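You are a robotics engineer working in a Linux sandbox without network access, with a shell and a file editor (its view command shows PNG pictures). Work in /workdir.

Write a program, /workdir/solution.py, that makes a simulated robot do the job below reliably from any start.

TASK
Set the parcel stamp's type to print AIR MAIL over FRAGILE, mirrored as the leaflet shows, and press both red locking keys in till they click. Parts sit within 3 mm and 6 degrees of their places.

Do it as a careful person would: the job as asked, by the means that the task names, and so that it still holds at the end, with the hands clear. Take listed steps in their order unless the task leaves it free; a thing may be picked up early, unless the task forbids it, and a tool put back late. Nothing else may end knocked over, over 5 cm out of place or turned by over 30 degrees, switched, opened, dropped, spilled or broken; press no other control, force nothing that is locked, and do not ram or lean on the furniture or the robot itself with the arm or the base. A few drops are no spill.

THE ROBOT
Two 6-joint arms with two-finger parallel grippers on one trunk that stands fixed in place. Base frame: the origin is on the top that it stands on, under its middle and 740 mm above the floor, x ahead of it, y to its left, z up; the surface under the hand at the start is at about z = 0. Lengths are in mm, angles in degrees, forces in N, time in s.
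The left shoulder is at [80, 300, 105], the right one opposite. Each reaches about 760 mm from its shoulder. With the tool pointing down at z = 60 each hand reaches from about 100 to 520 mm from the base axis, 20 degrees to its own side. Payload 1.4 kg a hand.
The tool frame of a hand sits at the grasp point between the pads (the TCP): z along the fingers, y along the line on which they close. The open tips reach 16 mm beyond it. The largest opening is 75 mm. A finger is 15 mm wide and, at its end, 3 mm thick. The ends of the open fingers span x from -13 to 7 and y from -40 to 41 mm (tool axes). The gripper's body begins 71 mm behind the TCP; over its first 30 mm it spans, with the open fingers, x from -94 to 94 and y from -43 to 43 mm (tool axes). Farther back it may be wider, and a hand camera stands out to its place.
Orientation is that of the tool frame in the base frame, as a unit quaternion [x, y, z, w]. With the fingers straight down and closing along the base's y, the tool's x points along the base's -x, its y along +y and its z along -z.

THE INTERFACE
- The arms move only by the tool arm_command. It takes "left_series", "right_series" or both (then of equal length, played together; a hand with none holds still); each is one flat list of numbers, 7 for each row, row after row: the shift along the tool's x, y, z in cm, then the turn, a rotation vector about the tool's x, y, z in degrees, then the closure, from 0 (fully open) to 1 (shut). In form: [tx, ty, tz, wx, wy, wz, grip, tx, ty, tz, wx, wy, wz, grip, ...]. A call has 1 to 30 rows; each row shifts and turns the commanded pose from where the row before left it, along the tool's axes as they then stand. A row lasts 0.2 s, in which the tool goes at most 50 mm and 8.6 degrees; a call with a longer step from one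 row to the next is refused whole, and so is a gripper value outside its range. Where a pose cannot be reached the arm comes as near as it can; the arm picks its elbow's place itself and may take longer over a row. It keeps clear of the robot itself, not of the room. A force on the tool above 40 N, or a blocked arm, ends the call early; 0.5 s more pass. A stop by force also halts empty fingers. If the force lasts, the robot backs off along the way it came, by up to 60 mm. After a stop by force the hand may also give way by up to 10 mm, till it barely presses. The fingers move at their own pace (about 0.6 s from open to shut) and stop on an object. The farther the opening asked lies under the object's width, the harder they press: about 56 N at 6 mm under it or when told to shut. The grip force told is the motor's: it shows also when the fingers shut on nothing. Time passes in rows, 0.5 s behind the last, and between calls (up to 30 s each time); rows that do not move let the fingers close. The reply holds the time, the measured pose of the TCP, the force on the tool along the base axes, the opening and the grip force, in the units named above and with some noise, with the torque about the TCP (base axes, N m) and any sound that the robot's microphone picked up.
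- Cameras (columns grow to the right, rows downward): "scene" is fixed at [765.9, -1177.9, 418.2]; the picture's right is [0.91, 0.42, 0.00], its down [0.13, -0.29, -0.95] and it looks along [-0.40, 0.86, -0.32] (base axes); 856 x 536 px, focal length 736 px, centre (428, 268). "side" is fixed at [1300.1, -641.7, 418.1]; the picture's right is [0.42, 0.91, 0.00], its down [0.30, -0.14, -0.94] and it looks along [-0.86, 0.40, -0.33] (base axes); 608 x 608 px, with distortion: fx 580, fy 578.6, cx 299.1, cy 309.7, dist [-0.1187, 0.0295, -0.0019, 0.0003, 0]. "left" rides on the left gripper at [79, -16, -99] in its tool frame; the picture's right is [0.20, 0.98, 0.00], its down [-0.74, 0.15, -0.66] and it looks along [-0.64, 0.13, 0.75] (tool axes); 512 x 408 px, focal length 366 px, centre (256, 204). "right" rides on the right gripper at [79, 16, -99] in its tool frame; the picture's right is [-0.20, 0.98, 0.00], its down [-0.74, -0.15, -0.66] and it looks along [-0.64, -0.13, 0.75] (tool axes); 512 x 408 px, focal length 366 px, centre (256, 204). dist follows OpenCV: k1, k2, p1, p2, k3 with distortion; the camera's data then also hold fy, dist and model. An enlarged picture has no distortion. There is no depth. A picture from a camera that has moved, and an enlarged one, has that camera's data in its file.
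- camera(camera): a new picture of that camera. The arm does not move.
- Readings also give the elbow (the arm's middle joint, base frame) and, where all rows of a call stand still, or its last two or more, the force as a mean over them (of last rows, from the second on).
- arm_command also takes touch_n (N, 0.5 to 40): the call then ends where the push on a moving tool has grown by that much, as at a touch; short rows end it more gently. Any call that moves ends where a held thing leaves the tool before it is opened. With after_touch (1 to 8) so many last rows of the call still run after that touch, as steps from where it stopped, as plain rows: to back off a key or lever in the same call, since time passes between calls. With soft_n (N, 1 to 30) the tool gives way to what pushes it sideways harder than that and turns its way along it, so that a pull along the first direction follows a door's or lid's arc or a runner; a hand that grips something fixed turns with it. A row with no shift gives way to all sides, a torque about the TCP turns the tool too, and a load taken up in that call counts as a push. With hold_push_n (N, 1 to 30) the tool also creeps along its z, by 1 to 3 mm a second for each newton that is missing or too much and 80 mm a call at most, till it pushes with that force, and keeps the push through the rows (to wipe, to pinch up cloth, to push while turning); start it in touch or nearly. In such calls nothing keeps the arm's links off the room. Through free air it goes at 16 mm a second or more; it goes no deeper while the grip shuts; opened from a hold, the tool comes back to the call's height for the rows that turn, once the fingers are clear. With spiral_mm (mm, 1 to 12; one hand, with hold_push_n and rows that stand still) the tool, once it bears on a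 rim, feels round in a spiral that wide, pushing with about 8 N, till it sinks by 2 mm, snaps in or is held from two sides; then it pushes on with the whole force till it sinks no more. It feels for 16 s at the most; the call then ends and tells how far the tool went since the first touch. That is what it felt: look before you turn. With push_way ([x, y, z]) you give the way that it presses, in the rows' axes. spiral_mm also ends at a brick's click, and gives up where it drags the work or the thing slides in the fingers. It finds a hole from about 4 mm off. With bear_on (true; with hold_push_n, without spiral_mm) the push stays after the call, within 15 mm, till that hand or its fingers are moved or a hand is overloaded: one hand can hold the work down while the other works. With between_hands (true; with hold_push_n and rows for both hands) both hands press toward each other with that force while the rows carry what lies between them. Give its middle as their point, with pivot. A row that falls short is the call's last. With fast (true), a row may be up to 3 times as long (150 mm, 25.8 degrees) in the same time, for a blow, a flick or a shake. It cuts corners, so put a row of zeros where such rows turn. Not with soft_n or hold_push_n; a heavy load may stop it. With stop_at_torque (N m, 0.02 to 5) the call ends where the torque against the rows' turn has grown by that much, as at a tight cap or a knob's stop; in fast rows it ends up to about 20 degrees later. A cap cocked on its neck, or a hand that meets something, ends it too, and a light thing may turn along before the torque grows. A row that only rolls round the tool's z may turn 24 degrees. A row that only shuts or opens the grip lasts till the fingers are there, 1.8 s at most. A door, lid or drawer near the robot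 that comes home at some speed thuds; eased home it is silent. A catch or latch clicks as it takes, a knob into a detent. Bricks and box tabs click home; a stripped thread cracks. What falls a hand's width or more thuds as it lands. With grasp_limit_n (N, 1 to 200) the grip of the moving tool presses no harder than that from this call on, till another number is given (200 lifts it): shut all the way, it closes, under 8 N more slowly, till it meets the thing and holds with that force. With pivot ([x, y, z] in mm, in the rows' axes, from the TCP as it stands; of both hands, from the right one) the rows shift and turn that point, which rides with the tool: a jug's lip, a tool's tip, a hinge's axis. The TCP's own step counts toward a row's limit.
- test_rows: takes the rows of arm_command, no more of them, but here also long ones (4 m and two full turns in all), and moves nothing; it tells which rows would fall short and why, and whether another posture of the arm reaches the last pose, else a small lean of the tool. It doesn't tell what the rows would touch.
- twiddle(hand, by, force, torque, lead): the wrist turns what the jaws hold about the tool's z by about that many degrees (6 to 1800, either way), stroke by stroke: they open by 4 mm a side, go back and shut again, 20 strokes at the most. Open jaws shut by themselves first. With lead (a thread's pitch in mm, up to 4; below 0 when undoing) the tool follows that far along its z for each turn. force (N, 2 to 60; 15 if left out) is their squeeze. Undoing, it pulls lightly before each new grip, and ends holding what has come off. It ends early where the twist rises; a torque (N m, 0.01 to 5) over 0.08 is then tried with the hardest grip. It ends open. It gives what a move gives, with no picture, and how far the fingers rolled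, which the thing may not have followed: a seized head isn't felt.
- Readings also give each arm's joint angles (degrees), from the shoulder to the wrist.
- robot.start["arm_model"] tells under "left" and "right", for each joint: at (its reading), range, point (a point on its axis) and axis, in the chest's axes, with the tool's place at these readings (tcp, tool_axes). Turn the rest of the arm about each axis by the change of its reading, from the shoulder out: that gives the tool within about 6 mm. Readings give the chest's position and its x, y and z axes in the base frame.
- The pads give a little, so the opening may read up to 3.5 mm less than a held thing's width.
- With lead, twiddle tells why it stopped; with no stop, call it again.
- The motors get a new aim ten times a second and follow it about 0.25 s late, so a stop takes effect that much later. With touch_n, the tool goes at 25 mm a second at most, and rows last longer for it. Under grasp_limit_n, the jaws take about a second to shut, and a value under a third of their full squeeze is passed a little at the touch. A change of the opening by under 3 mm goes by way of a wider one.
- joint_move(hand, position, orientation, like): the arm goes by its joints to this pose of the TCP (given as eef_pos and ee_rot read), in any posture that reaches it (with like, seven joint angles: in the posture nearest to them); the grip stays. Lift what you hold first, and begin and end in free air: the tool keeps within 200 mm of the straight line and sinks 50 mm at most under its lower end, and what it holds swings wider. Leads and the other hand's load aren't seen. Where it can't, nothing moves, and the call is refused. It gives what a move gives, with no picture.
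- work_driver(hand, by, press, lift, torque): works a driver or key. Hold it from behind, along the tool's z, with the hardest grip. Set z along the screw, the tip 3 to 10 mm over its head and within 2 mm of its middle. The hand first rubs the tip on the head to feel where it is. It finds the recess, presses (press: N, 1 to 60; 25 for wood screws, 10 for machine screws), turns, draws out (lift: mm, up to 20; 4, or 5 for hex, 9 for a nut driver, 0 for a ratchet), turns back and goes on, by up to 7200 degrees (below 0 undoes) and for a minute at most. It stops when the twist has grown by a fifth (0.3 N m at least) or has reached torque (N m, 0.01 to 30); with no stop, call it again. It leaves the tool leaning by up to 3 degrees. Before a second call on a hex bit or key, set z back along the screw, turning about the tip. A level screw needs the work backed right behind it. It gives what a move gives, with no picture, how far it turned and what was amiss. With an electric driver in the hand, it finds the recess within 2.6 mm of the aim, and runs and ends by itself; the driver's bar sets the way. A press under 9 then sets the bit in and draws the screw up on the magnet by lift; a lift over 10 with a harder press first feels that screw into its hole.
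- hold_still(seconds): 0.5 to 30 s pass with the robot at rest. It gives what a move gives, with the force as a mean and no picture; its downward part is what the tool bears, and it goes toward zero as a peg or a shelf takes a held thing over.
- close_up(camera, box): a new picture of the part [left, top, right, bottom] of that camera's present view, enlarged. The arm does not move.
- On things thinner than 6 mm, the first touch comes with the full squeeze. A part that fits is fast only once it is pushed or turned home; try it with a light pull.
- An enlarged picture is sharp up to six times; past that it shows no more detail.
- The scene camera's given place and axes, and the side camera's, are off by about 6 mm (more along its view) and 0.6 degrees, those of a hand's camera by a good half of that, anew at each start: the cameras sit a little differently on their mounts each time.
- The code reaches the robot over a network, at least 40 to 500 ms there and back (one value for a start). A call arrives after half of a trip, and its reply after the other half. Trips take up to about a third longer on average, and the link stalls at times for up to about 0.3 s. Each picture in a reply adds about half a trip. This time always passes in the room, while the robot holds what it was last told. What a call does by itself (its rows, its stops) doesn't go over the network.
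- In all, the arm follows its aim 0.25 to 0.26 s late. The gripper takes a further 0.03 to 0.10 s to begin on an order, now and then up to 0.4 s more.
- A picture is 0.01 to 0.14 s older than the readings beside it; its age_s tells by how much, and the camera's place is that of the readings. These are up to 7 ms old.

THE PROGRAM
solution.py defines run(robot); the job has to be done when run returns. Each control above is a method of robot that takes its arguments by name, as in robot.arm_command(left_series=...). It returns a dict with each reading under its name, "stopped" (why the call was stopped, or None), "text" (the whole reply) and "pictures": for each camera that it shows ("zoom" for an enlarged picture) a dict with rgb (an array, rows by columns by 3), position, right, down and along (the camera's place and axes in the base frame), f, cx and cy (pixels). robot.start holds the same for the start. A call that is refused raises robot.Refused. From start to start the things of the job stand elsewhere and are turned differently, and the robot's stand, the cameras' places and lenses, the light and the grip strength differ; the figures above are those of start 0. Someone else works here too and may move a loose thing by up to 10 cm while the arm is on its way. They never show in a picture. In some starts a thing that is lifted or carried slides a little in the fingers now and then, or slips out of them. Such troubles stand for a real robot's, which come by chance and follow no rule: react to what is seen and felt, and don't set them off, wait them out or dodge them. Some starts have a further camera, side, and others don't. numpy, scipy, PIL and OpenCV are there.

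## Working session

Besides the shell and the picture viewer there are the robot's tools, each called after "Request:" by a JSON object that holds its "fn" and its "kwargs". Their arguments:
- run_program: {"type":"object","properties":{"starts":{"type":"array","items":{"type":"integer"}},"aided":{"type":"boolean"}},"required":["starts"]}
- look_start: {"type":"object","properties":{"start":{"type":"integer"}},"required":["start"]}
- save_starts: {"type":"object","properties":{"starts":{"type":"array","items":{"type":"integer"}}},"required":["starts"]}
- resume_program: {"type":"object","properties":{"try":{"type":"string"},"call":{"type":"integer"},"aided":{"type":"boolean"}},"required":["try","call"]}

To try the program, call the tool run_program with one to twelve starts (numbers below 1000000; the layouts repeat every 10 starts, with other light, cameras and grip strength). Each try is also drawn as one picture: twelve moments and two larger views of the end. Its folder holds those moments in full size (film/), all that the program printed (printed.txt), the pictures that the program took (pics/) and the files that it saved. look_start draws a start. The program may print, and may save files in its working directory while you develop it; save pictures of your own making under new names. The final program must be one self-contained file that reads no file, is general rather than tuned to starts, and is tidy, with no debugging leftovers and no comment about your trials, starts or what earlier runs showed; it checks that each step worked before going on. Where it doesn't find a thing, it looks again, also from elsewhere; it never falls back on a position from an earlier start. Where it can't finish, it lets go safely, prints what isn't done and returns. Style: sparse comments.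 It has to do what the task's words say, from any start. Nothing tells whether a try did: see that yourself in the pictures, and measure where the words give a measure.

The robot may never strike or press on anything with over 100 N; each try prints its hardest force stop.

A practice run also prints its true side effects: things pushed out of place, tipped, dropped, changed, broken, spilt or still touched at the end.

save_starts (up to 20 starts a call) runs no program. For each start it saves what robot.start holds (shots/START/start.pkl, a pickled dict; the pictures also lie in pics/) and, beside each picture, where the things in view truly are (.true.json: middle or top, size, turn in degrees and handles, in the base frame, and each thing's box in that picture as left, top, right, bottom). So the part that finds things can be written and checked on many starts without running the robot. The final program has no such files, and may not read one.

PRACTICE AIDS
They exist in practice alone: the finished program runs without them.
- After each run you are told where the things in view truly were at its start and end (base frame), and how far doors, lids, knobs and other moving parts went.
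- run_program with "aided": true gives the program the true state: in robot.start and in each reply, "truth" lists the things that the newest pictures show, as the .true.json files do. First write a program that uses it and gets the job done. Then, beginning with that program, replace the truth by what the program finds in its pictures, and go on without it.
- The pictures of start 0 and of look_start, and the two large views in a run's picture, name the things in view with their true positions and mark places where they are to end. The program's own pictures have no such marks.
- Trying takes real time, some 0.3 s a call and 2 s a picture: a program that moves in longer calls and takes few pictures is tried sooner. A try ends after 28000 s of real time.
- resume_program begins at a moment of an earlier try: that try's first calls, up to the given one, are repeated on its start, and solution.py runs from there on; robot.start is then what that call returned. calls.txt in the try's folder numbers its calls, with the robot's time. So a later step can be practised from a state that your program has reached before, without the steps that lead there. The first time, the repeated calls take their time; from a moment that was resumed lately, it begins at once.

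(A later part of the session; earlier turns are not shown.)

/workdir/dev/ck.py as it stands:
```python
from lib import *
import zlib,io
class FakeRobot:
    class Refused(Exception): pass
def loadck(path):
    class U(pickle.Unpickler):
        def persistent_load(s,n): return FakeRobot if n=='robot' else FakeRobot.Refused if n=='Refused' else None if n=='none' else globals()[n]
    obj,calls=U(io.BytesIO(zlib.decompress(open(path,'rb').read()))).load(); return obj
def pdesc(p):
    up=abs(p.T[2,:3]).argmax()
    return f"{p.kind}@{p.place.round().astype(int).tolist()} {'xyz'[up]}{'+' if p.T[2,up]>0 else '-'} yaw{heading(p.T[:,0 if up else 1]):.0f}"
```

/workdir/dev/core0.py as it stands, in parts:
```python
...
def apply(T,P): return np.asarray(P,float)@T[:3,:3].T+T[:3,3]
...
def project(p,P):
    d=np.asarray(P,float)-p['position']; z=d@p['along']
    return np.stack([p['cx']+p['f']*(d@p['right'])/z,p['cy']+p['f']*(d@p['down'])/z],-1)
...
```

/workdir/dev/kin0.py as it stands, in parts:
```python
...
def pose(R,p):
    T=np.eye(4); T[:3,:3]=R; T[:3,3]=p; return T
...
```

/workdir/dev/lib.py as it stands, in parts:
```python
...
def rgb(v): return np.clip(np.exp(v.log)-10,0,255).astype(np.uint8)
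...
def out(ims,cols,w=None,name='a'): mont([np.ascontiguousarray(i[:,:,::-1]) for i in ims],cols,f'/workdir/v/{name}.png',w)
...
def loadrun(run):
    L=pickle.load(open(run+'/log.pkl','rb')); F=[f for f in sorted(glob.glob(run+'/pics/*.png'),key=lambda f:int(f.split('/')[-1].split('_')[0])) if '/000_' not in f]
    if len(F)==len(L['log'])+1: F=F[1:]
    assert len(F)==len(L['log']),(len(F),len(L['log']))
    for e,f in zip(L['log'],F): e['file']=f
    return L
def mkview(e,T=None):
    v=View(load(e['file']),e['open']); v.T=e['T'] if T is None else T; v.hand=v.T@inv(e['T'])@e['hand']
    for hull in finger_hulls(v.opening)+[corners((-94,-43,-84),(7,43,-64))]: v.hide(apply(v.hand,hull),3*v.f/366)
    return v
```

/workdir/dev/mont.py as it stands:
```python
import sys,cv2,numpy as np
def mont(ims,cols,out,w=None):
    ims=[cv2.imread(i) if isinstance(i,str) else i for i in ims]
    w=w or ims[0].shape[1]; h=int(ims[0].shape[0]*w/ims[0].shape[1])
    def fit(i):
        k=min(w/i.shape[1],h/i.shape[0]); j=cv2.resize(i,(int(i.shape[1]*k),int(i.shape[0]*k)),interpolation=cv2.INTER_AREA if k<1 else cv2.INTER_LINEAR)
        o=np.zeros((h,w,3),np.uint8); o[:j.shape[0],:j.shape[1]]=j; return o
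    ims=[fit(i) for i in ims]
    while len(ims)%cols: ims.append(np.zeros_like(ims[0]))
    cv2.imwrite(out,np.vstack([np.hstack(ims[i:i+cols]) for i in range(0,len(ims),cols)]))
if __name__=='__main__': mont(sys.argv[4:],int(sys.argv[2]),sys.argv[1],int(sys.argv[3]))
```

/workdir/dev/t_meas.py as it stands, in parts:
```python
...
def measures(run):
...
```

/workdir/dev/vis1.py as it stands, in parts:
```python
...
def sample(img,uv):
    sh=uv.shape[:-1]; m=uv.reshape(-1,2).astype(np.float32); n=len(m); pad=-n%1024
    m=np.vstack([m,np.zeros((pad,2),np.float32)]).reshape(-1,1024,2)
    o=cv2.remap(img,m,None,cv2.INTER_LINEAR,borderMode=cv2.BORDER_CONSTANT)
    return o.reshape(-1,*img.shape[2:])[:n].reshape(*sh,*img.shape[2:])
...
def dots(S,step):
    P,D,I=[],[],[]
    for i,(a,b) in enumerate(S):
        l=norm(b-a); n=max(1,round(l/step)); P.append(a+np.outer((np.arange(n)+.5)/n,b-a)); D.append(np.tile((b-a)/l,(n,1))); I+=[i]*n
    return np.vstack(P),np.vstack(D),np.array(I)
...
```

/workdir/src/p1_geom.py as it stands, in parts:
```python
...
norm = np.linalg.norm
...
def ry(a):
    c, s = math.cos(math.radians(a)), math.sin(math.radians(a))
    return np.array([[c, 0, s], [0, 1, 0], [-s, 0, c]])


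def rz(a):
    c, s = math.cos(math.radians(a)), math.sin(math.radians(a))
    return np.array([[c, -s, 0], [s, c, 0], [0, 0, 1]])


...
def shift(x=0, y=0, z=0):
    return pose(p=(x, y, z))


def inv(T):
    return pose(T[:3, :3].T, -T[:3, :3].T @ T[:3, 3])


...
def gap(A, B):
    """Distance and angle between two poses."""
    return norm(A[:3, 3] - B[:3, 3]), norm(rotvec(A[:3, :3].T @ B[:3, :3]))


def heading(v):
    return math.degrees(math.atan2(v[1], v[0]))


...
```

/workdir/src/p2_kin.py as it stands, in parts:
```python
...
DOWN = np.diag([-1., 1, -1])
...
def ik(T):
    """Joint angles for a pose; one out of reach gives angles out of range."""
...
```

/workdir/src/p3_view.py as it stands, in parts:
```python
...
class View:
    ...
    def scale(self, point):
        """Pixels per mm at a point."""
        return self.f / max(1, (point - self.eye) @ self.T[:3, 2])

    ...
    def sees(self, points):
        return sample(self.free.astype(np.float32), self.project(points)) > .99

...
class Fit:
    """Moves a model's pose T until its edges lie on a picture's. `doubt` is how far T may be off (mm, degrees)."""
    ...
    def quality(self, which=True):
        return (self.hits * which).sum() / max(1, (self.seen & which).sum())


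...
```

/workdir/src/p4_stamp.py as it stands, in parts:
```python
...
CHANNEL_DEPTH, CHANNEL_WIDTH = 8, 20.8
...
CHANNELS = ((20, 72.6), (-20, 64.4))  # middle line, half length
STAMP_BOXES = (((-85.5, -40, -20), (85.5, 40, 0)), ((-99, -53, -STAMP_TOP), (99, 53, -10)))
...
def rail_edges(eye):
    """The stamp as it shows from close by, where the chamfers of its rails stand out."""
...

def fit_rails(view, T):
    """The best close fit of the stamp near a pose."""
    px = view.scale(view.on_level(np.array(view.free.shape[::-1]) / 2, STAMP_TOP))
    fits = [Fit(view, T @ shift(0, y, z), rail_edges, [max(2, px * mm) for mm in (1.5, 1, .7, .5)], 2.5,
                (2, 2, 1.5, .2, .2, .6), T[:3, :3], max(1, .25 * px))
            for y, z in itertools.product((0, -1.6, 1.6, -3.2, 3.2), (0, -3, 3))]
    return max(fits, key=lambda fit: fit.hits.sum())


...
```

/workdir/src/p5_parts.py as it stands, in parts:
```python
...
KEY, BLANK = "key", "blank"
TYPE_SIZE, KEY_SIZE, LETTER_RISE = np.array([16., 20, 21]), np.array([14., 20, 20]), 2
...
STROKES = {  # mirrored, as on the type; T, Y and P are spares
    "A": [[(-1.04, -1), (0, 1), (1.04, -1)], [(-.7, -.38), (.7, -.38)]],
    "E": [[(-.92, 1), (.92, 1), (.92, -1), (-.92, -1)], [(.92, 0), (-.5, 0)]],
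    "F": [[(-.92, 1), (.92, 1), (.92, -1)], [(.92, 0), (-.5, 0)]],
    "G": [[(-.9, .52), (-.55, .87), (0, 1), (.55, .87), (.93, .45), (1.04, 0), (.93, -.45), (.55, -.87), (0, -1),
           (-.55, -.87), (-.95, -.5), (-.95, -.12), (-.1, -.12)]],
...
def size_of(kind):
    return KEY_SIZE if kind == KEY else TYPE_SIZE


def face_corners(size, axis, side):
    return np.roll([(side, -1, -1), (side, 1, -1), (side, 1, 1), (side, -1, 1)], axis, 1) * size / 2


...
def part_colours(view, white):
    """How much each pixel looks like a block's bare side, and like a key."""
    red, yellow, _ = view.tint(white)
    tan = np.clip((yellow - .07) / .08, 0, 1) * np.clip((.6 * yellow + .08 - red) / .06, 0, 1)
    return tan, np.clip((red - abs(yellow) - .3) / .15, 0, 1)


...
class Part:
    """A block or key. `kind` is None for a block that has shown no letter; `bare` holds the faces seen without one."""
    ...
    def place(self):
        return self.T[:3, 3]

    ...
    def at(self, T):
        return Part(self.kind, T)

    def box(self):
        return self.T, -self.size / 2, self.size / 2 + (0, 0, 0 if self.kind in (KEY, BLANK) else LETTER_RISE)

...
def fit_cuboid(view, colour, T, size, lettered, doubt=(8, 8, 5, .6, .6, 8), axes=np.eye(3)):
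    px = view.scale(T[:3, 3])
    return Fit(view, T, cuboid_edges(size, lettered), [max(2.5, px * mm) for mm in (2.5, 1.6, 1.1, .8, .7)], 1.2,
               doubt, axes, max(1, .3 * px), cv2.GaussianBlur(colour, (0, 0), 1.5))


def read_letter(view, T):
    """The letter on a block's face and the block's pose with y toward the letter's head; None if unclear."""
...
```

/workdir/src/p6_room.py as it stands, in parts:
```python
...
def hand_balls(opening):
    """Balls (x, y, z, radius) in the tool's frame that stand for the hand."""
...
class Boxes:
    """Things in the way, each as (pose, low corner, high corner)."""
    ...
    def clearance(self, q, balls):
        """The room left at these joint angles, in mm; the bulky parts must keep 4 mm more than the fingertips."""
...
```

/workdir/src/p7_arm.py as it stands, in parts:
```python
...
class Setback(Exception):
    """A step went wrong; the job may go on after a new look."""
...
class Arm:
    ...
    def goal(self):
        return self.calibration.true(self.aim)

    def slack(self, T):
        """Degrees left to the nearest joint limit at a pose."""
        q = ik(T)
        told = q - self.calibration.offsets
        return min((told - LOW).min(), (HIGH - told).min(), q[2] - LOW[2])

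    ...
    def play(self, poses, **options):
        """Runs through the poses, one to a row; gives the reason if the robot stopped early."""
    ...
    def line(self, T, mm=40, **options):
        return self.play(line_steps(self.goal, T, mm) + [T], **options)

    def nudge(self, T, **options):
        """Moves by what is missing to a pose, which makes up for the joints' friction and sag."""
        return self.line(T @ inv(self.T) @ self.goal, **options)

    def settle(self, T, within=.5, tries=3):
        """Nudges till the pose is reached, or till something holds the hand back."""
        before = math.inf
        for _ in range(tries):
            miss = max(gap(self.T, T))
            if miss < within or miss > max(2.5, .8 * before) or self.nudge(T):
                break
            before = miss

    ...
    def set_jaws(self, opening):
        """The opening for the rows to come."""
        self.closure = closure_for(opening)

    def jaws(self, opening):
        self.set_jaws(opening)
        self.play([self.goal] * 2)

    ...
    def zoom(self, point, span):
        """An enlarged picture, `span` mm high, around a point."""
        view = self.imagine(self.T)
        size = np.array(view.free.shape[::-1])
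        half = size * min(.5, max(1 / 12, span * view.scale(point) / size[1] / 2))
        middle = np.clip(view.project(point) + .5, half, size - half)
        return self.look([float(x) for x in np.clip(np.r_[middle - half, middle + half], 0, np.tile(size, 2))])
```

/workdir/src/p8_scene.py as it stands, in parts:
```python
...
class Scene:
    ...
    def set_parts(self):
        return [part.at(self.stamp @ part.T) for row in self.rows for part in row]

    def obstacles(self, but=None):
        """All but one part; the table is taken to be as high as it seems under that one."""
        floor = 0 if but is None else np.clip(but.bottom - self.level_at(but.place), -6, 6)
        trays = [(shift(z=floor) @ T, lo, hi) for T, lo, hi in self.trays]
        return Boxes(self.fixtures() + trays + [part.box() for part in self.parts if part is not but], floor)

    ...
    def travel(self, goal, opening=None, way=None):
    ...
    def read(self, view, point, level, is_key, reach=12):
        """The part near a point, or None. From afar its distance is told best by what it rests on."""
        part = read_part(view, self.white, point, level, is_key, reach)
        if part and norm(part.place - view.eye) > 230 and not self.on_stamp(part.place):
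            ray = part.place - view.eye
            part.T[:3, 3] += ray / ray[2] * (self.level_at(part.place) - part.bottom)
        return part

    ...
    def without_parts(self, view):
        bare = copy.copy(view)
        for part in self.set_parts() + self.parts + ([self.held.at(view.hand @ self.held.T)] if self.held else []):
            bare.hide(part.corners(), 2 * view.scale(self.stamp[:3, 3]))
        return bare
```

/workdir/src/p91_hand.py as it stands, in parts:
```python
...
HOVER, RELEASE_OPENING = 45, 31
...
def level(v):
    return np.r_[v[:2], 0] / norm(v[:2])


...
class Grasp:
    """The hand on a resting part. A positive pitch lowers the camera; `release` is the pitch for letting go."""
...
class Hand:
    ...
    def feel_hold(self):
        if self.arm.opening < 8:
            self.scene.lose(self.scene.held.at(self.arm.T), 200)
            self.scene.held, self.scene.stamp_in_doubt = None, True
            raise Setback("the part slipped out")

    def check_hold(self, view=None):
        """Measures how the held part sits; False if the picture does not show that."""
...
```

View /workdir/v/a.png

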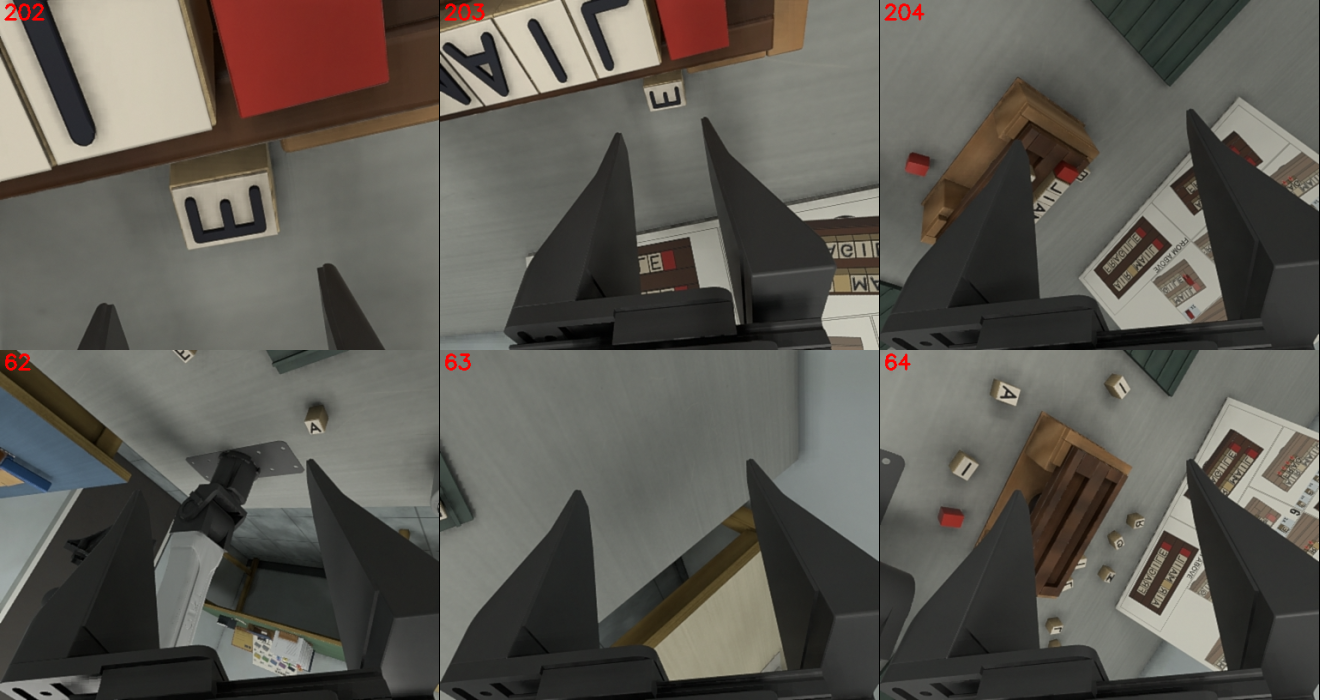

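```bash
cd /workdir/dev; ls ../pics ../v | head -30; python3 - <<'E'
import glob,cv2,numpy as np
from lib import *
L=loadrun('../runs/027_start9')
T=L['leaflet'][0][0]
best=[]
for i,e in enumerate(L['log']):
    if e['open']<70: continue
    v=mkview(e)
    if v.f>400: continue
    y,x=np.mgrid[300:0:-.5,-210:210:.5]
    P=apply(T,np.dstack([x,y,0*x+2])); s=v.sees(P)&(((P-v.eye)@v.T[:3,2])>20)
    best.append((s.mean()*v.scale(T[:3,3])**.3,i,(sample(rgb(v).astype(np.float32),v.project(P))*s[...,None]).astype(np.uint8)))
best.sort(key=lambda b:-b[0]); print([(round(b[0],2),b[1]) for b in best[:6]])
out([b[2] for b in best[:2]],2,700)
E
```

```text
../pics:

../v:
a.png
b.png
sc0.png
sc1.png
sc2.png
[(np.float64(0.75), 294), (np.float64(0.72), 24), (np.float64(0.66), 211), (np.float64(0.65), 289), (np.float64(0.63), 234), (np.float64(0.59), 3)]
```

View /workdir/v/a.png

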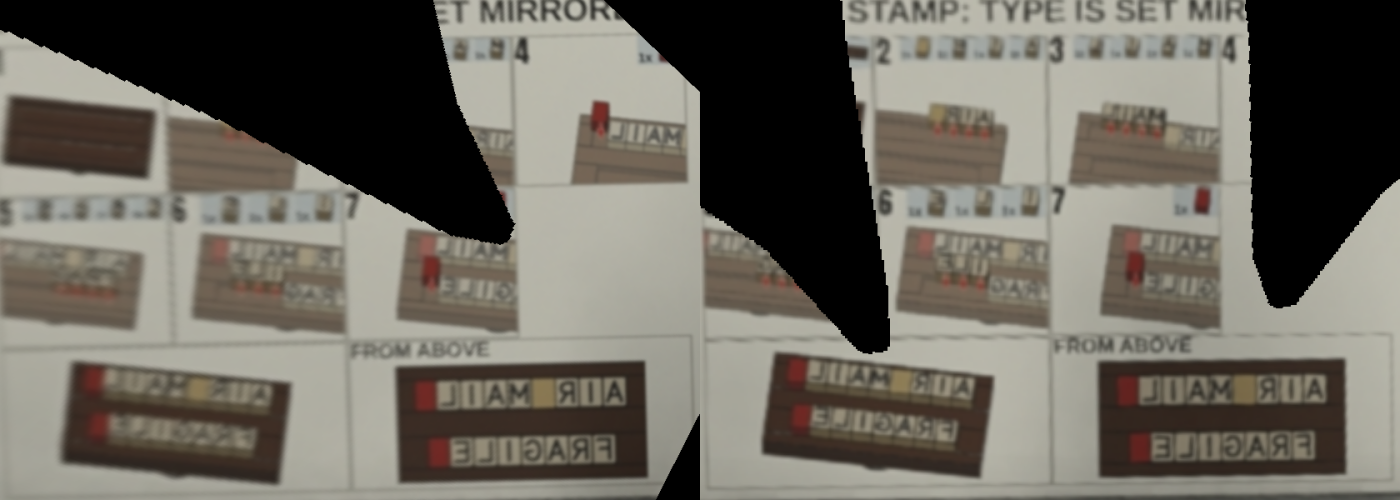

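```bash
cd /workdir; cp -r src dev/src_bak3; cat > src/p92_set.py <<'E'


# ---------------------------------------------------------------- setting the type

TEXT = ([*"AIR", BLANK, *"MAIL", KEY], [*"FRAGILE", KEY])  # each row from the end at the stamp's +x
GIVE = .1  # mm that the arm bends, unread, for each newton
HARDEST_PRESS = 22


def slot_of(row, index):
    """A part's place in the stamp's frame, with the type pushed to one end and the key to the other."""
    middle, half = CHANNELS[row]
    if TEXT[row][index] == KEY:
        return shift(KEY_SIZE[0] / 2 - half, middle, KEY_SIZE[2] / 2 - CHANNEL_DEPTH)
    return shift(half - TYPE_SIZE[0] * (index + .5), middle, TYPE_SIZE[2] / 2 - CHANNEL_DEPTH)


def play_of(row):
    return 2 * CHANNELS[row][1] - sum(size_of(kind)[0] for kind in TEXT[row])


class Setter:
    """Sets a held part in its channel. Places are in the stamp's frame, as the last close look showed it."""

    def __init__(self, hand):
        self.hand, self.scene, self.arm = hand, hand.scene, hand.arm
        self.stamp = self.scene.stamp

    def held_at(self):
        return inv(self.stamp) @ self.arm.T @ self.scene.held.T

    def tool_for(self, T):
        return self.stamp @ T @ inv(self.scene.held.T)

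    def move(self, x=0., z=0., mm=3):
        return self.arm.line(shift(*self.stamp[:3, :3] @ (x, 0, z)) @ self.arm.goal, mm)

    def measure(self, slot):
        """A close look at the stamp around a slot; None if the rails do not show where they should."""
        scene = self.scene
        view = self.arm.zoom(apply(scene.stamp, (slot[0, 3], slot[1, 3] / 3, 0)) + 12 * level(self.arm.T[:3, 0]), 115)
        fit = fit_rails(scene.without_parts(view), scene.stamp)
        if fit.quality() < .45:
            return None
        self.stamp, seen = fit.T, inv(scene.stamp) @ fit.T
        scene.stamp = scene.stamp @ pose(rz(heading(seen[:, 0])), (0, seen[1, 3], 0))  # the rails tell little else
        return view

    def stands(self, view, part):
        """Whether a picture shows a part upright in its place, with the right letter the right way round."""
        if view is None:
            return False
        colour, lettered = part_colours(view, self.scene.white)[part.kind == KEY], part.kind in STROKES
        others = [other.at(self.stamp @ other.T).box() for row in self.scene.rows for other in row if other is not part]
        view.screen = Boxes(others + [(self.stamp, (-90, y - 9, -9), (90, y + 9, -.5)) for y in (-40, 0, 40)])
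        fits = [fit_cuboid(view, colour, self.stamp @ shift(x) @ part.T, part.size, lettered, (4, .6, .5, .3, .5, .6),
                           self.stamp[:3, :3]) for x in (0, -3, 3, -6)]
        for fit in sorted(fits, key=Fit.quality, reverse=True)[:3]:
            if fit.quality() > .45 and apply(inv(self.stamp), fit.T[:3, 3])[2] < part.place[2] + 3:
                if lettered:
                    letter, T = read_letter(view, fit.T) or (None, fit.T)
                    if letter == part.kind and gap(T, fit.T)[1] < 90:
                        return True
                else:
                    top = apply(fit.T, face_corners(part.size * (.6, .7, 1), 2, 1))
                    if sample(colour * view.free, view.project(np.vstack([top, top.mean(0)]))).mean() > .6:
                        return True
        return False

    def check_grip(self, slot):
        """Makes sure that the fingers, as they hold the part now, will stay off the rails and the neighbours."""
        T, balls = self.tool_for(slot), hand_balls(17)
        rails = Boxes([(self.stamp @ shift(z=-2), *box) for box in STAMP_BOXES] + self.scene.leaflet)
        types = Boxes([part.at(self.stamp @ part.T).box() for row in self.scene.rows for part in row] + self.scene.leaflet)
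        if self.arm.slack(T) < 0 or min(rails.clearance(ik(T), balls), types.clearance(ik(T), balls) + .8) < 0:
            raise Setback("the part has shifted in the fingers")

    def hover(self, T, slot):
        """Brings the part over a place, and measures both the grip and the stamp there."""
        hand, scene = self.hand, self.scene
        self.stamp = scene.stamp
        self.check_grip(slot)
        scene.travel(self.tool_for(shift(z=CHANNEL_DEPTH + 28) @ T))
        scene.stamp_in_doubt = True
        for height in (19, 28, 38):
            hand.feel_hold()
            self.arm.line(self.tool_for(shift(z=CHANNEL_DEPTH + height) @ T), 8)
            if hand.check_hold() and self.measure(slot):
                self.check_grip(slot)
                return
        raise Setback("the part or the stamp is not as it was")

    def sink(self, depth):
        """Goes down through what should be free air."""
        end, steps = self.arm.T[2, 3] - depth, math.ceil(depth / 8)
        for left in range(steps)[::-1]:
            if self.move(z=-depth / steps, mm=4) or self.arm.T[2, 3] > end + left * depth / steps + 4:
                raise Setback("something is in the way")

    def steer(self, T, tries, mm=40):
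        """Nudges the part toward a pose in all but the way of the channel."""
        self.hand.feel_hold()
        self.arm.settle(self.tool_for(shift(self.held_at()[0, 3] - T[0, 3]) @ T), .6, tries, mm=mm)
        self.hand.feel_hold()

    def slide(self, x):
        """Eases the part along the channel, to a place or up against what stands before that."""
        for least, most in ((.7, 20), (1.5, 3)):
            missing = x - self.held_at()[0, 3]
            if abs(missing) > least and self.move(x=np.clip(missing, -most, most)):
                raise Setback("the part is stuck")
            self.hand.feel_hold()

    def press(self, T):
        """Lowers the part onto a place from just above the rails; gives the height at which it bears."""
        above = shift(z=CHANNEL_DEPTH + 4) @ T
        if self.held_at()[2, 3] < above[2, 3] - 2:
            self.move(z=apply(inv(self.stamp), (self.arm.T - self.arm.goal)[:3, 3] + self.stamp[:3, 3])[2] + 6)
        self.steer(above, 2)
        self.slide(T[0, 3])
        self.steer(above, 3)
        self.steer(shift(z=-3) @ T, 1, mm=3)
        return self.held_at()[2, 3] + GIVE * max(0, self.arm.force[2])

    def seat(self, T, offsets):
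        """Tries a place and others close by till the part goes down between the rails, then eases off."""
        arm, highest = self.arm, -math.inf
        self.sink(self.held_at()[2, 3] - T[2, 3] - CHANNEL_DEPTH - 4)
        for offset in offsets:
            height = self.press(shift(*offset) @ T) - T[2, 3]
            highest = max(highest, height)
            if height < 4 or height < min(6, highest - 5):
                self.move(z=max(0, arm.T[2, 3] - arm.goal[2, 3] - 1))
                return
        raise Setback("the part does not go into the channel")

    def set_block(self, row, slot):
        """The block comes down well away from its neighbour, and slides up to it in the channel."""
        self.hover(shift(-13) @ slot, slot)
        self.seat(shift(-8.5) @ slot, [(0, y) for y in (0, -1.8, 1.8, -3.5, 3.5)])
        self.slide(slot[0, 3] + 1)
        self.release(row, slot)

    def set_key(self, row, slot):
        """The key comes in from the side, and goes down along the last block."""
        self.hover(shift(-9) @ slot, slot)
        self.seat(shift(play_of(row)) @ slot, [(0, 0), (3, 0), (2, -1.8), (2, 1.8), (-2, 0), (6, 0)])
        self.slide(slot[0, 3] - 1)
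        self.release(row, slot)

    def release(self, row, slot):
        """Lets go, and counts the part as set if it is seen to stand in its place."""
        scene, part = self.scene, self.scene.held
        self.arm.jaws(RELEASE_OPENING)
        scene.held, part.T = None, slot
        scene.rows[row].append(part)
        for rise in (30, 15, 20):
            self.move(z=rise, mm=12)
            if self.stands(self.measure(slot), part):
                scene.stamp_in_doubt = False
                return
            self.arm.set_jaws(55)
        scene.rows[row].pop()
        raise Setback("the part does not stand in the channel")

    def come_over(self, ways, slot, opening, height):
        """Takes the empty hand to some height above the handiest of these poses; gives that pose."""
        scene, boxes, here = self.scene, self.scene.obstacles(), ik(self.arm.goal)

        def merit(T):
            ease = self.hand.ease([scene.stamp @ shift(z=z) @ T for z in (8, 30)], boxes, opening)
            return ease and 3 + ease - abs(ik(scene.stamp @ T) - here).max() / 100

        T = max(ways, key=merit)
        scene.travel(scene.stamp @ shift(z=30) @ T, opening)
        self.arm.line(scene.stamp @ shift(z=height + 5) @ T, 8)
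        if not self.measure(slot):
            self.stamp = scene.stamp
        self.arm.settle(self.stamp @ shift(z=height) @ T)
        return T

    def justify(self, row):
        """Takes the row by a middle block and draws its second half up to the key, which shares out the play."""
        arm, half = self.arm, self.scene.rows[row][4:-1]
        ways = [Grasp(half[0], np.array([0, side, 0]), pitch, 0, 3).T for side in (-1, 1) for pitch in (10, 20)]
        self.come_over(ways, half[0].T, RELEASE_OPENING, 14)
        self.sink(14)
        arm.jaws(0)
        gripped = abs(arm.opening - TYPE_SIZE[1]) < 3
        if gripped:
            self.move(x=-play_of(row) - 4, mm=2)
            for block in half:
                block.T = shift(-play_of(row)) @ block.T
        arm.jaws(RELEASE_OPENING)
        self.move(z=25, mm=12)
        return gripped

    def lock(self, row, along):
        """Presses on the key with the shut fingertips; True if it clicks."""
        arm, key = self.arm, self.scene.rows[row][-1]
        heard, turns = arm.clicks, [rz(turn) @ DOWN @ ry(-pitch) for turn in range(0, 360, 30) for pitch in (20, 30)]
        self.come_over([pose(R, key.place + (along, 0, KEY_SIZE[2] / 2) - R @ (7, 0, 16)) for R in turns], key.T, 0, 7)
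        above = arm.goal
        for _ in range(9):
            if arm.clicks > heard or arm.force[2] > HARDEST_PRESS or self.move(z=-2.5):
                break
        arm.line(shift(z=20) @ above, 8)
        return arm.clicks > heard
E
python3 - <<'E'
import re
def sub(f,a,b):
    s=open(f).read(); assert s.count(a)==1,(f,a,s.count(a)); open(f,'w').write(s.replace(a,b))
sub('/workdir/src/p92_set.py','''        if self.held_at()[2, 3] < above[2, 3] - 2:
            self.move(z=apply(inv(self.stamp), (self.arm.T - self.arm.goal)[:3, 3] + self.stamp[:3, 3])[2] + 6)
''','''        if self.held_at()[2, 3] < above[2, 3] - 2:
            self.move(z=self.tool_for(above)[2, 3] - self.arm.goal[2, 3], mm=6)
''')
sub('/workdir/src/p7_arm.py','''    def settle(self, T, within=.5, tries=3):''','''    def settle(self, T, within=.5, tries=3, mm=40):''')
sub('/workdir/src/p7_arm.py','''or self.nudge(T):''','''or self.nudge(T, mm=mm):''')
sub('/workdir/src/p4_stamp.py','''    fits = [Fit(view, T @ shift(0, y, z), rail_edges, [max(2, px * mm) for mm in (1.5, 1, .7, .5)], 2.5,
                (2, 2, 1.5, .2, .2, .6), T[:3, :3], max(1, .25 * px))
            for y, z in itertools.product((0, -1.6, 1.6, -3.2, 3.2), (0, -3, 3))]
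    return max(fits, key=lambda fit: fit.hits.sum())''','''    fits = [Fit(view, T @ shift(0, y, z), rail_edges, [max(2, px * mm) for mm in (1.5, 1, .7, .5)], 2.5,
                (.7, 2, .4, .2, .2, .6), T[:3, :3], max(1, .25 * px))
            for y, z in itertools.product((0, -1.6, 1.6, -3.2, 3.2), (0, -2, 2))]
    return max(fits, key=lambda fit: fit.hits.sum() * (1 - norm(apply(inv(T), fit.T[:3, 3])[::2]) ** 2 / 100))''')
E
cd dev; OMP_NUM_THREADS=1 python3 t_meas.py | cut -c1-100
```

```text
[-35.    -4.69  86.04  88.65  90.     0.  ]
[ 265.39 -196.98   76.  ] -89.35553007555701
70 [0, 0] held cam+1 [ 0.5 -2.   0.9] [0.1  0.05 0.13] q0.74 n244 x26/40
71 [1, 0]      cam+1 [-0.9 -0.8  0.8] [0.24 0.04 0.13] q0.73 n310 x3/39
79 [1, 0] held cam+1 [ 0.9 -0.9  1.1] [0.08 0.04 0.1 ] q0.72 n295 x18/30
80 [2, 0]      cam+1 [ 0.9 -1.3 -1. ] [0.09 0.04 0.12] q0.62 n316 x24/47
86 [2, 0] held cam-1 [ 0.2 -0.3  1.8] [0.7  0.04 0.13] q0.63 n235 x1/1
87 [3, 0]      cam-1 [-0.6 -1.6  0.6] [0.35 0.05 0.17] q0.70 n229 x3/8
97 [3, 0] held cam+1 [0.1 0.3 1. ] [0.44 0.04 0.1 ] q0.76 n288 x14/24
98 [4, 0]      cam+1 [ 0.7 -0.1  0.9] [0.33 0.03 0.07] q0.77 n414 x19/25
103 [4, 0] held cam+1 [-0.1  0.2  1.2] [0.33 0.04 0.09] q0.74 n264 x21/31
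104 [5, 0]      cam+1 [0.7 0.5 1.1] [0.28 0.04 0.08] q0.77 n357 x26/34
109 [5, 0] held cam-1 [-0.9  0.1  0.7] [0.11 0.07 0.17] q0.63 n222 x4/22
110 [6, 0]      cam-1 [ 1.5 -1.1 -0.2] [0.13 0.07 0.17] q0.63 n217 x12/14
115 [6, 0] held cam+1 [0.9 1.6 2.1] [0.3  0.06 0.15] q0.74 n188 x25/26
116 [7, 0]      cam+1 [1.6 1.3 1.5] [0.19 0.04 0.1 ] q0.70 n245 x39/45
121 [7, 0] held cam+1 [0.7 1.6 1.6] [0.21 0.07 0.13] q0.76 n168 x25/27
128 [7, 0] held cam+1 [0.6 1.6 1.7] [0.2  0.07 0.13] q0.77 n169 x27/27
129 [7, 0] held cam+1 [0.1 2.1 1.3] [0.82 0.06 0.1 ] q0.69 n164 x1/26
130 [8, 0]      cam+1 [1.3 1.7 1.3] [0.2  0.06 0.14] q0.73 n189 x29/37
138 [8, 0] held cam+1 [0.2 1.9 1.9] [0.19 0.1  0.17] q0.77 n140 x25/29
139 [9, 0]      cam+1 [1.4 0.5 2.2] [0.11 0.1  0.2 ] q0.74 n142 x39/40
140 [9, 0]      cam+1 [0.9 1.9 1.9] [0.2  0.11 0.17] q0.78 n142 x26/32
153 [9, 0] held cam-1 [ 0.3 -0.9  1.7] [0.4  0.05 0.13] q0.77 n151 x2/2
154 [9, 1]      cam-1 [ 1.  -1.2  1. ] [0.21 0.06 0.18] q0.82 n166 x14/14
159 [9, 1] held cam+1 [-0.3 -0.3  0.4] [0.32 0.09 0.49] q0.58 n81 x24/37
160 [9, 2]      cam+1 [ 0.5 -0.   1.1] [0.14 0.04 0.16] q0.63 n161 x35/52
170 [9, 2] held cam+1 [ 0.3 -0.   1.7] [0.79 0.07 0.32] q0.70 n67 x10/15
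171 [9, 3]      cam+1 [-0.3  1.8  0.8] [0.55 0.05 0.21] q0.50 n131 x23/28
181 [9, 3] held cam+1 [-0.4  0.2  0.2] [0.98 0.04 0.71] q0.83 n76 x8/15
182 [9, 4]      cam+1 [ 0.   1.5 -0.2] [0.48 0.06 0.18] q0.58 n132 x27/27
187 [9, 4] held cam+1 [-1.   0.3  0.5] [1.29 0.05 1.01] q0.89 n64 x13/13
194 [9, 4] held cam+1 [ 1.  -0.1  1.8] [0.85 0.04 0.52] q0.88 n73 x7/11
195 [9, 5]      cam+1 [-0.8 -0.2  0.3] [0.73 0.03 0.56] q0.79 n149 x30/30
200 [9, 5] held cam+1 [0.  1.1 0. ] [2.   0.09 1.47] q0.94 n68 x0/0
201 [9, 6]      cam+1 [-0.6  0.2  0.3] [1.33 0.05 0.9 ] q0.71 n58 x15/24
```

```bash
cd /workdir/dev; python3 - <<'E'
def sub(f,a,b):
    s=open(f).read(); assert s.count(a)==1,(f,a,s.count(a)); open(f,'w').write(s.replace(a,b))
sub('/workdir/src/p4_stamp.py','''def fit_rails(view, T):
    """The best close fit of the stamp near a pose."""''','''def fit_rails(view, T, type_edges):
    """The best close fit of the stamp, with the type set in it, near a pose."""''')
sub('/workdir/src/p4_stamp.py','''    fits = [Fit(view, T @ shift(0, y, z), rail_edges, [max(2, px * mm) for mm in (1.5, 1, .7, .5)], 2.5,
                (.7, 2, .4, .2, .2, .6), T[:3, :3], max(1, .25 * px))
            for y, z in itertools.product((0, -1.6, 1.6, -3.2, 3.2), (0, -2, 2))]
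    return max(fits, key=lambda fit: fit.hits.sum() * (1 - norm(apply(inv(T), fit.T[:3, 3])[::2]) ** 2 / 100))''',
'''    fits = [Fit(view, T @ shift(0, y, z), lambda eye: np.vstack([rail_edges(eye), type_edges]),
                [max(2, px * mm) for mm in (1.5, 1, .7, .5)], 2.5, (1.2, 2, 1, .2, .2, .6), T[:3, :3], max(1, .25 * px))
            for y, z in itertools.product((0, -1.6, 1.6, -3.2, 3.2), (0, -2.5, 2.5))]
    return max(fits, key=lambda fit: fit.hits.sum() * (1 - norm(apply(inv(T), fit.T[:3, 3])[::2]) ** 2 / 400))''')
sub('/workdir/src/p92_set.py','''        fit = fit_rails(scene.without_parts(view), scene.stamp)
        if fit.quality() < .45:''','''        fit = self.fit_stamp(view)
        if fit.quality() < .45:''')
sub('/workdir/src/p92_set.py','''    def measure(self, slot):''','''    def fit_stamp(self, view):
        scene = self.scene
        parts = scene.set_parts() + ([scene.held.at(view.hand @ scene.held.T)] if scene.held else [])
        view.screen = Boxes(scene.leaflet + [(part.T, -part.size / 2 - (2, .3, 0), part.size / 2 + (2, .3, 0))
                                             for part in parts]) 
        edges = [(apply(part.T, (-7, side * 9.65, 10.85)), apply(part.T, (7, side * 9.65, 10.85)), (0, side, 0))
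                 for row in scene.rows for part in row if part.kind in STROKES for side in (-1, 1)]
        return fit_rails(view, scene.stamp, np.reshape(edges, (-1, 3, 3)))

    def measure(self, slot):''')
E
cat > t_meas2.py <<'E'
from t_meas import *
run=sys.argv[1]; L,S,M=measures(run); j=loadck(sorted(glob.glob(f'../runs/{run}/ck_*.z'))[0]); sc=j.scene; st=j.setter
ims=[]
for i,e,rows,held,l in M:
    v=mkview(e); sc.stamp=S; sc.rows=rows; row=int(len(rows[0])==9 and (held is not None or len(rows[1])>0))
    sc.held=None if held is None else Part('A',pose(v.hand[:3,:3].T@S[:3,:3],held))
    t=time.time(); f=st.fit_stamp(v); t=time.time()-t; ac=abs(f.along[:,1])>.5
    slot=slot_of(row,min(len(TEXT[row])-1,len(rows[row])-(held is None)))
    st.stamp=f.T; ok=st.stands(v,rows[row][-1]) if e['open']>24 else ''
    print(i,[len(r) for r in rows],'held' if held is not None else '    ','cam%+.0f'%(level(v.hand[:3,0])@S[:3,0]),(apply(inv(S)@f.T,slot[:3,3])-slot[:3,3]).round(1),f'q{f.quality():.2f} n{f.hits.sum():.0f} x{f.hits[ac].sum():.0f}/{f.seen[ac].sum()} {t:.1f}s',ok)
E
OMP_NUM_THREADS=1 python3 t_meas2.py 027_start9
```

```text
70 [0, 0] held cam+1 [ 0.3 -1.6  1. ] q0.72 n252 x31/46 0.4s 
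71 [1, 0]      cam+1 [ 1.9 -1.2 -1. ] q0.56 n264 x24/39 0.4s True
79 [1, 0] held cam+1 [ 0.8 -0.6  0.9] q0.70 n314 x18/30 0.4s 
80 [2, 0]      cam+1 [ 1.  -1.  -0.8] q0.59 n321 x26/47 0.5s True
86 [2, 0] held cam-1 [ 0.3 -0.   1.8] q0.63 n243 x3/3 0.4s 
87 [3, 0]      cam-1 [ 1.4 -1.4  0.9] q0.69 n277 x8/8 0.4s True
97 [3, 0] held cam+1 [0.3 0.4 1. ] q0.71 n318 x14/24 0.4s 
98 [4, 0]      cam+1 [ 0.9 -0.1  0.8] q0.77 n473 x19/25 0.4s True
103 [4, 0] held cam+1 [0.  0.3 1.3] q0.72 n290 x22/31 0.4s 
104 [5, 0]      cam+1 [0.8 0.5 1.1] q0.73 n390 x27/35 0.4s True
109 [5, 0] held cam-1 [1.3 0.1 1.2] q0.64 n234 x20/27 0.5s 
110 [6, 0]      cam-1 [ 0.9 -0.6  1.3] q0.62 n305 x14/16 0.5s True
115 [6, 0] held cam+1 [2.1 1.6 2.9] q0.62 n204 x31/31 0.5s 
116 [7, 0]      cam+1 [1.4 1.3 1.3] q0.62 n281 x33/45 0.5s True
121 [7, 0] held cam+1 [0.7 1.4 1.7] q0.68 n192 x25/27 0.5s 
128 [7, 0] held cam+1 [0.6 1.5 1.8] q0.67 n186 x26/27 0.5s 
129 [7, 0] held cam+1 [2.4 2.1 1.2] q0.66 n202 x25/32 0.5s 
130 [8, 0]      cam+1 [1.  1.5 1.7] q0.58 n219 x28/44 0.6s True
138 [8, 0] held cam+1 [0.1 1.5 2.2] q0.59 n148 x24/29 0.6s 
139 [9, 0]      cam+1 [ 1.2 -0.1  2.2] q0.64 n161 x38/40 0.5s True
140 [9, 0]      cam+1 [0.9 1.7 2.1] q0.63 n162 x26/35 0.5s 
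153 [9, 0] held cam-1 [ 0.5 -0.9  1.3] q0.77 n234 x6/6 0.5s 
154 [9, 1]      cam-1 [ 1.3 -1.1  1.2] q0.75 n250 x26/26 0.6s True
159 [9, 1] held cam+1 [ 0.4 -0.2  1.5] q0.71 n225 x27/37 0.4s 
160 [9, 2]      cam+1 [ 0.6 -0.2  1.5] q0.62 n312 x37/54 0.5s True
170 [9, 2] held cam+1 [-0.5  0.1  0.7] q0.50 n154 x10/15 0.5s 
171 [9, 3]      cam+1 [0.2 0.1 1.4] q0.62 n296 x23/30 0.5s True
181 [9, 3] held cam+1 [0.4 0.3 1.3] q0.57 n174 x8/15 0.5s 
182 [9, 4]      cam+1 [-0.   0.4  1.6] q0.59 n255 x11/29 0.5s False
187 [9, 4] held cam+1 [-0.1 -0.7  1.2] q0.45 n174 x16/16 0.5s 
194 [9, 4] held cam+1 [ 0.7 -0.2  0.8] q0.70 n266 x11/11 0.5s 
195 [9, 5]      cam+1 [ 1.2 -0.2  1.7] q0.63 n321 x30/30 0.5s True
200 [9, 5] held cam+1 [0.  1.2 2.7] q0.51 n147 x1/2 0.5s 
201 [9, 6]      cam+1 [-1.3  0.5  1.8] q0.50 n161 x17/30 0.5s False
```

```bash
cd /workdir/dev; cat > t_meas3.py <<'E'
from t_meas import *
run=sys.argv[1]; L,S,M=measures(run); j=loadck(sorted(glob.glob(f'../runs/{run}/ck_*.z'))[0]); sc=j.scene; st=j.setter
ims=[]
for i,e,rows,held,l in M:
    if str(i) not in sys.argv[2].split(','): continue
    v=mkview(e); sc.stamp=S; sc.rows=rows
    sc.held=None if held is None else Part('A',pose(v.hand[:3,:3].T@S[:3,:3],held))
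    f=st.fit_stamp(v)
    edges = [(apply(part.T, (-7, side * 9.65, 10.85)), apply(part.T, (7, side * 9.65, 10.85)), (0, side, 0)) for row in rows for part in row if part.kind in STROKES for side in (-1, 1)]
    P,_,_=dots(np.vstack([rail_edges(apply(inv(f.T),v.eye)),np.reshape(edges,(-1,3,3))]),2.5)
    im=cv2.resize((255*(rgb(v)/255)**.7).astype(np.uint8),None,fx=1.3,fy=1.3)
    for p,s,h in zip(v.project(apply(f.T,P)),f.seen,f.hits):
        if s: cv2.circle(im,tuple(((p+.5)*1.3).astype(int)),1,(0,255,0) if h>.4 else (255,0,0),-1)
    ims.append(im)
out(ims,2)
E
OMP_NUM_THREADS=1 python3 t_meas3.py 027_start9 80,130,170,187
```

```text
(no output)
```

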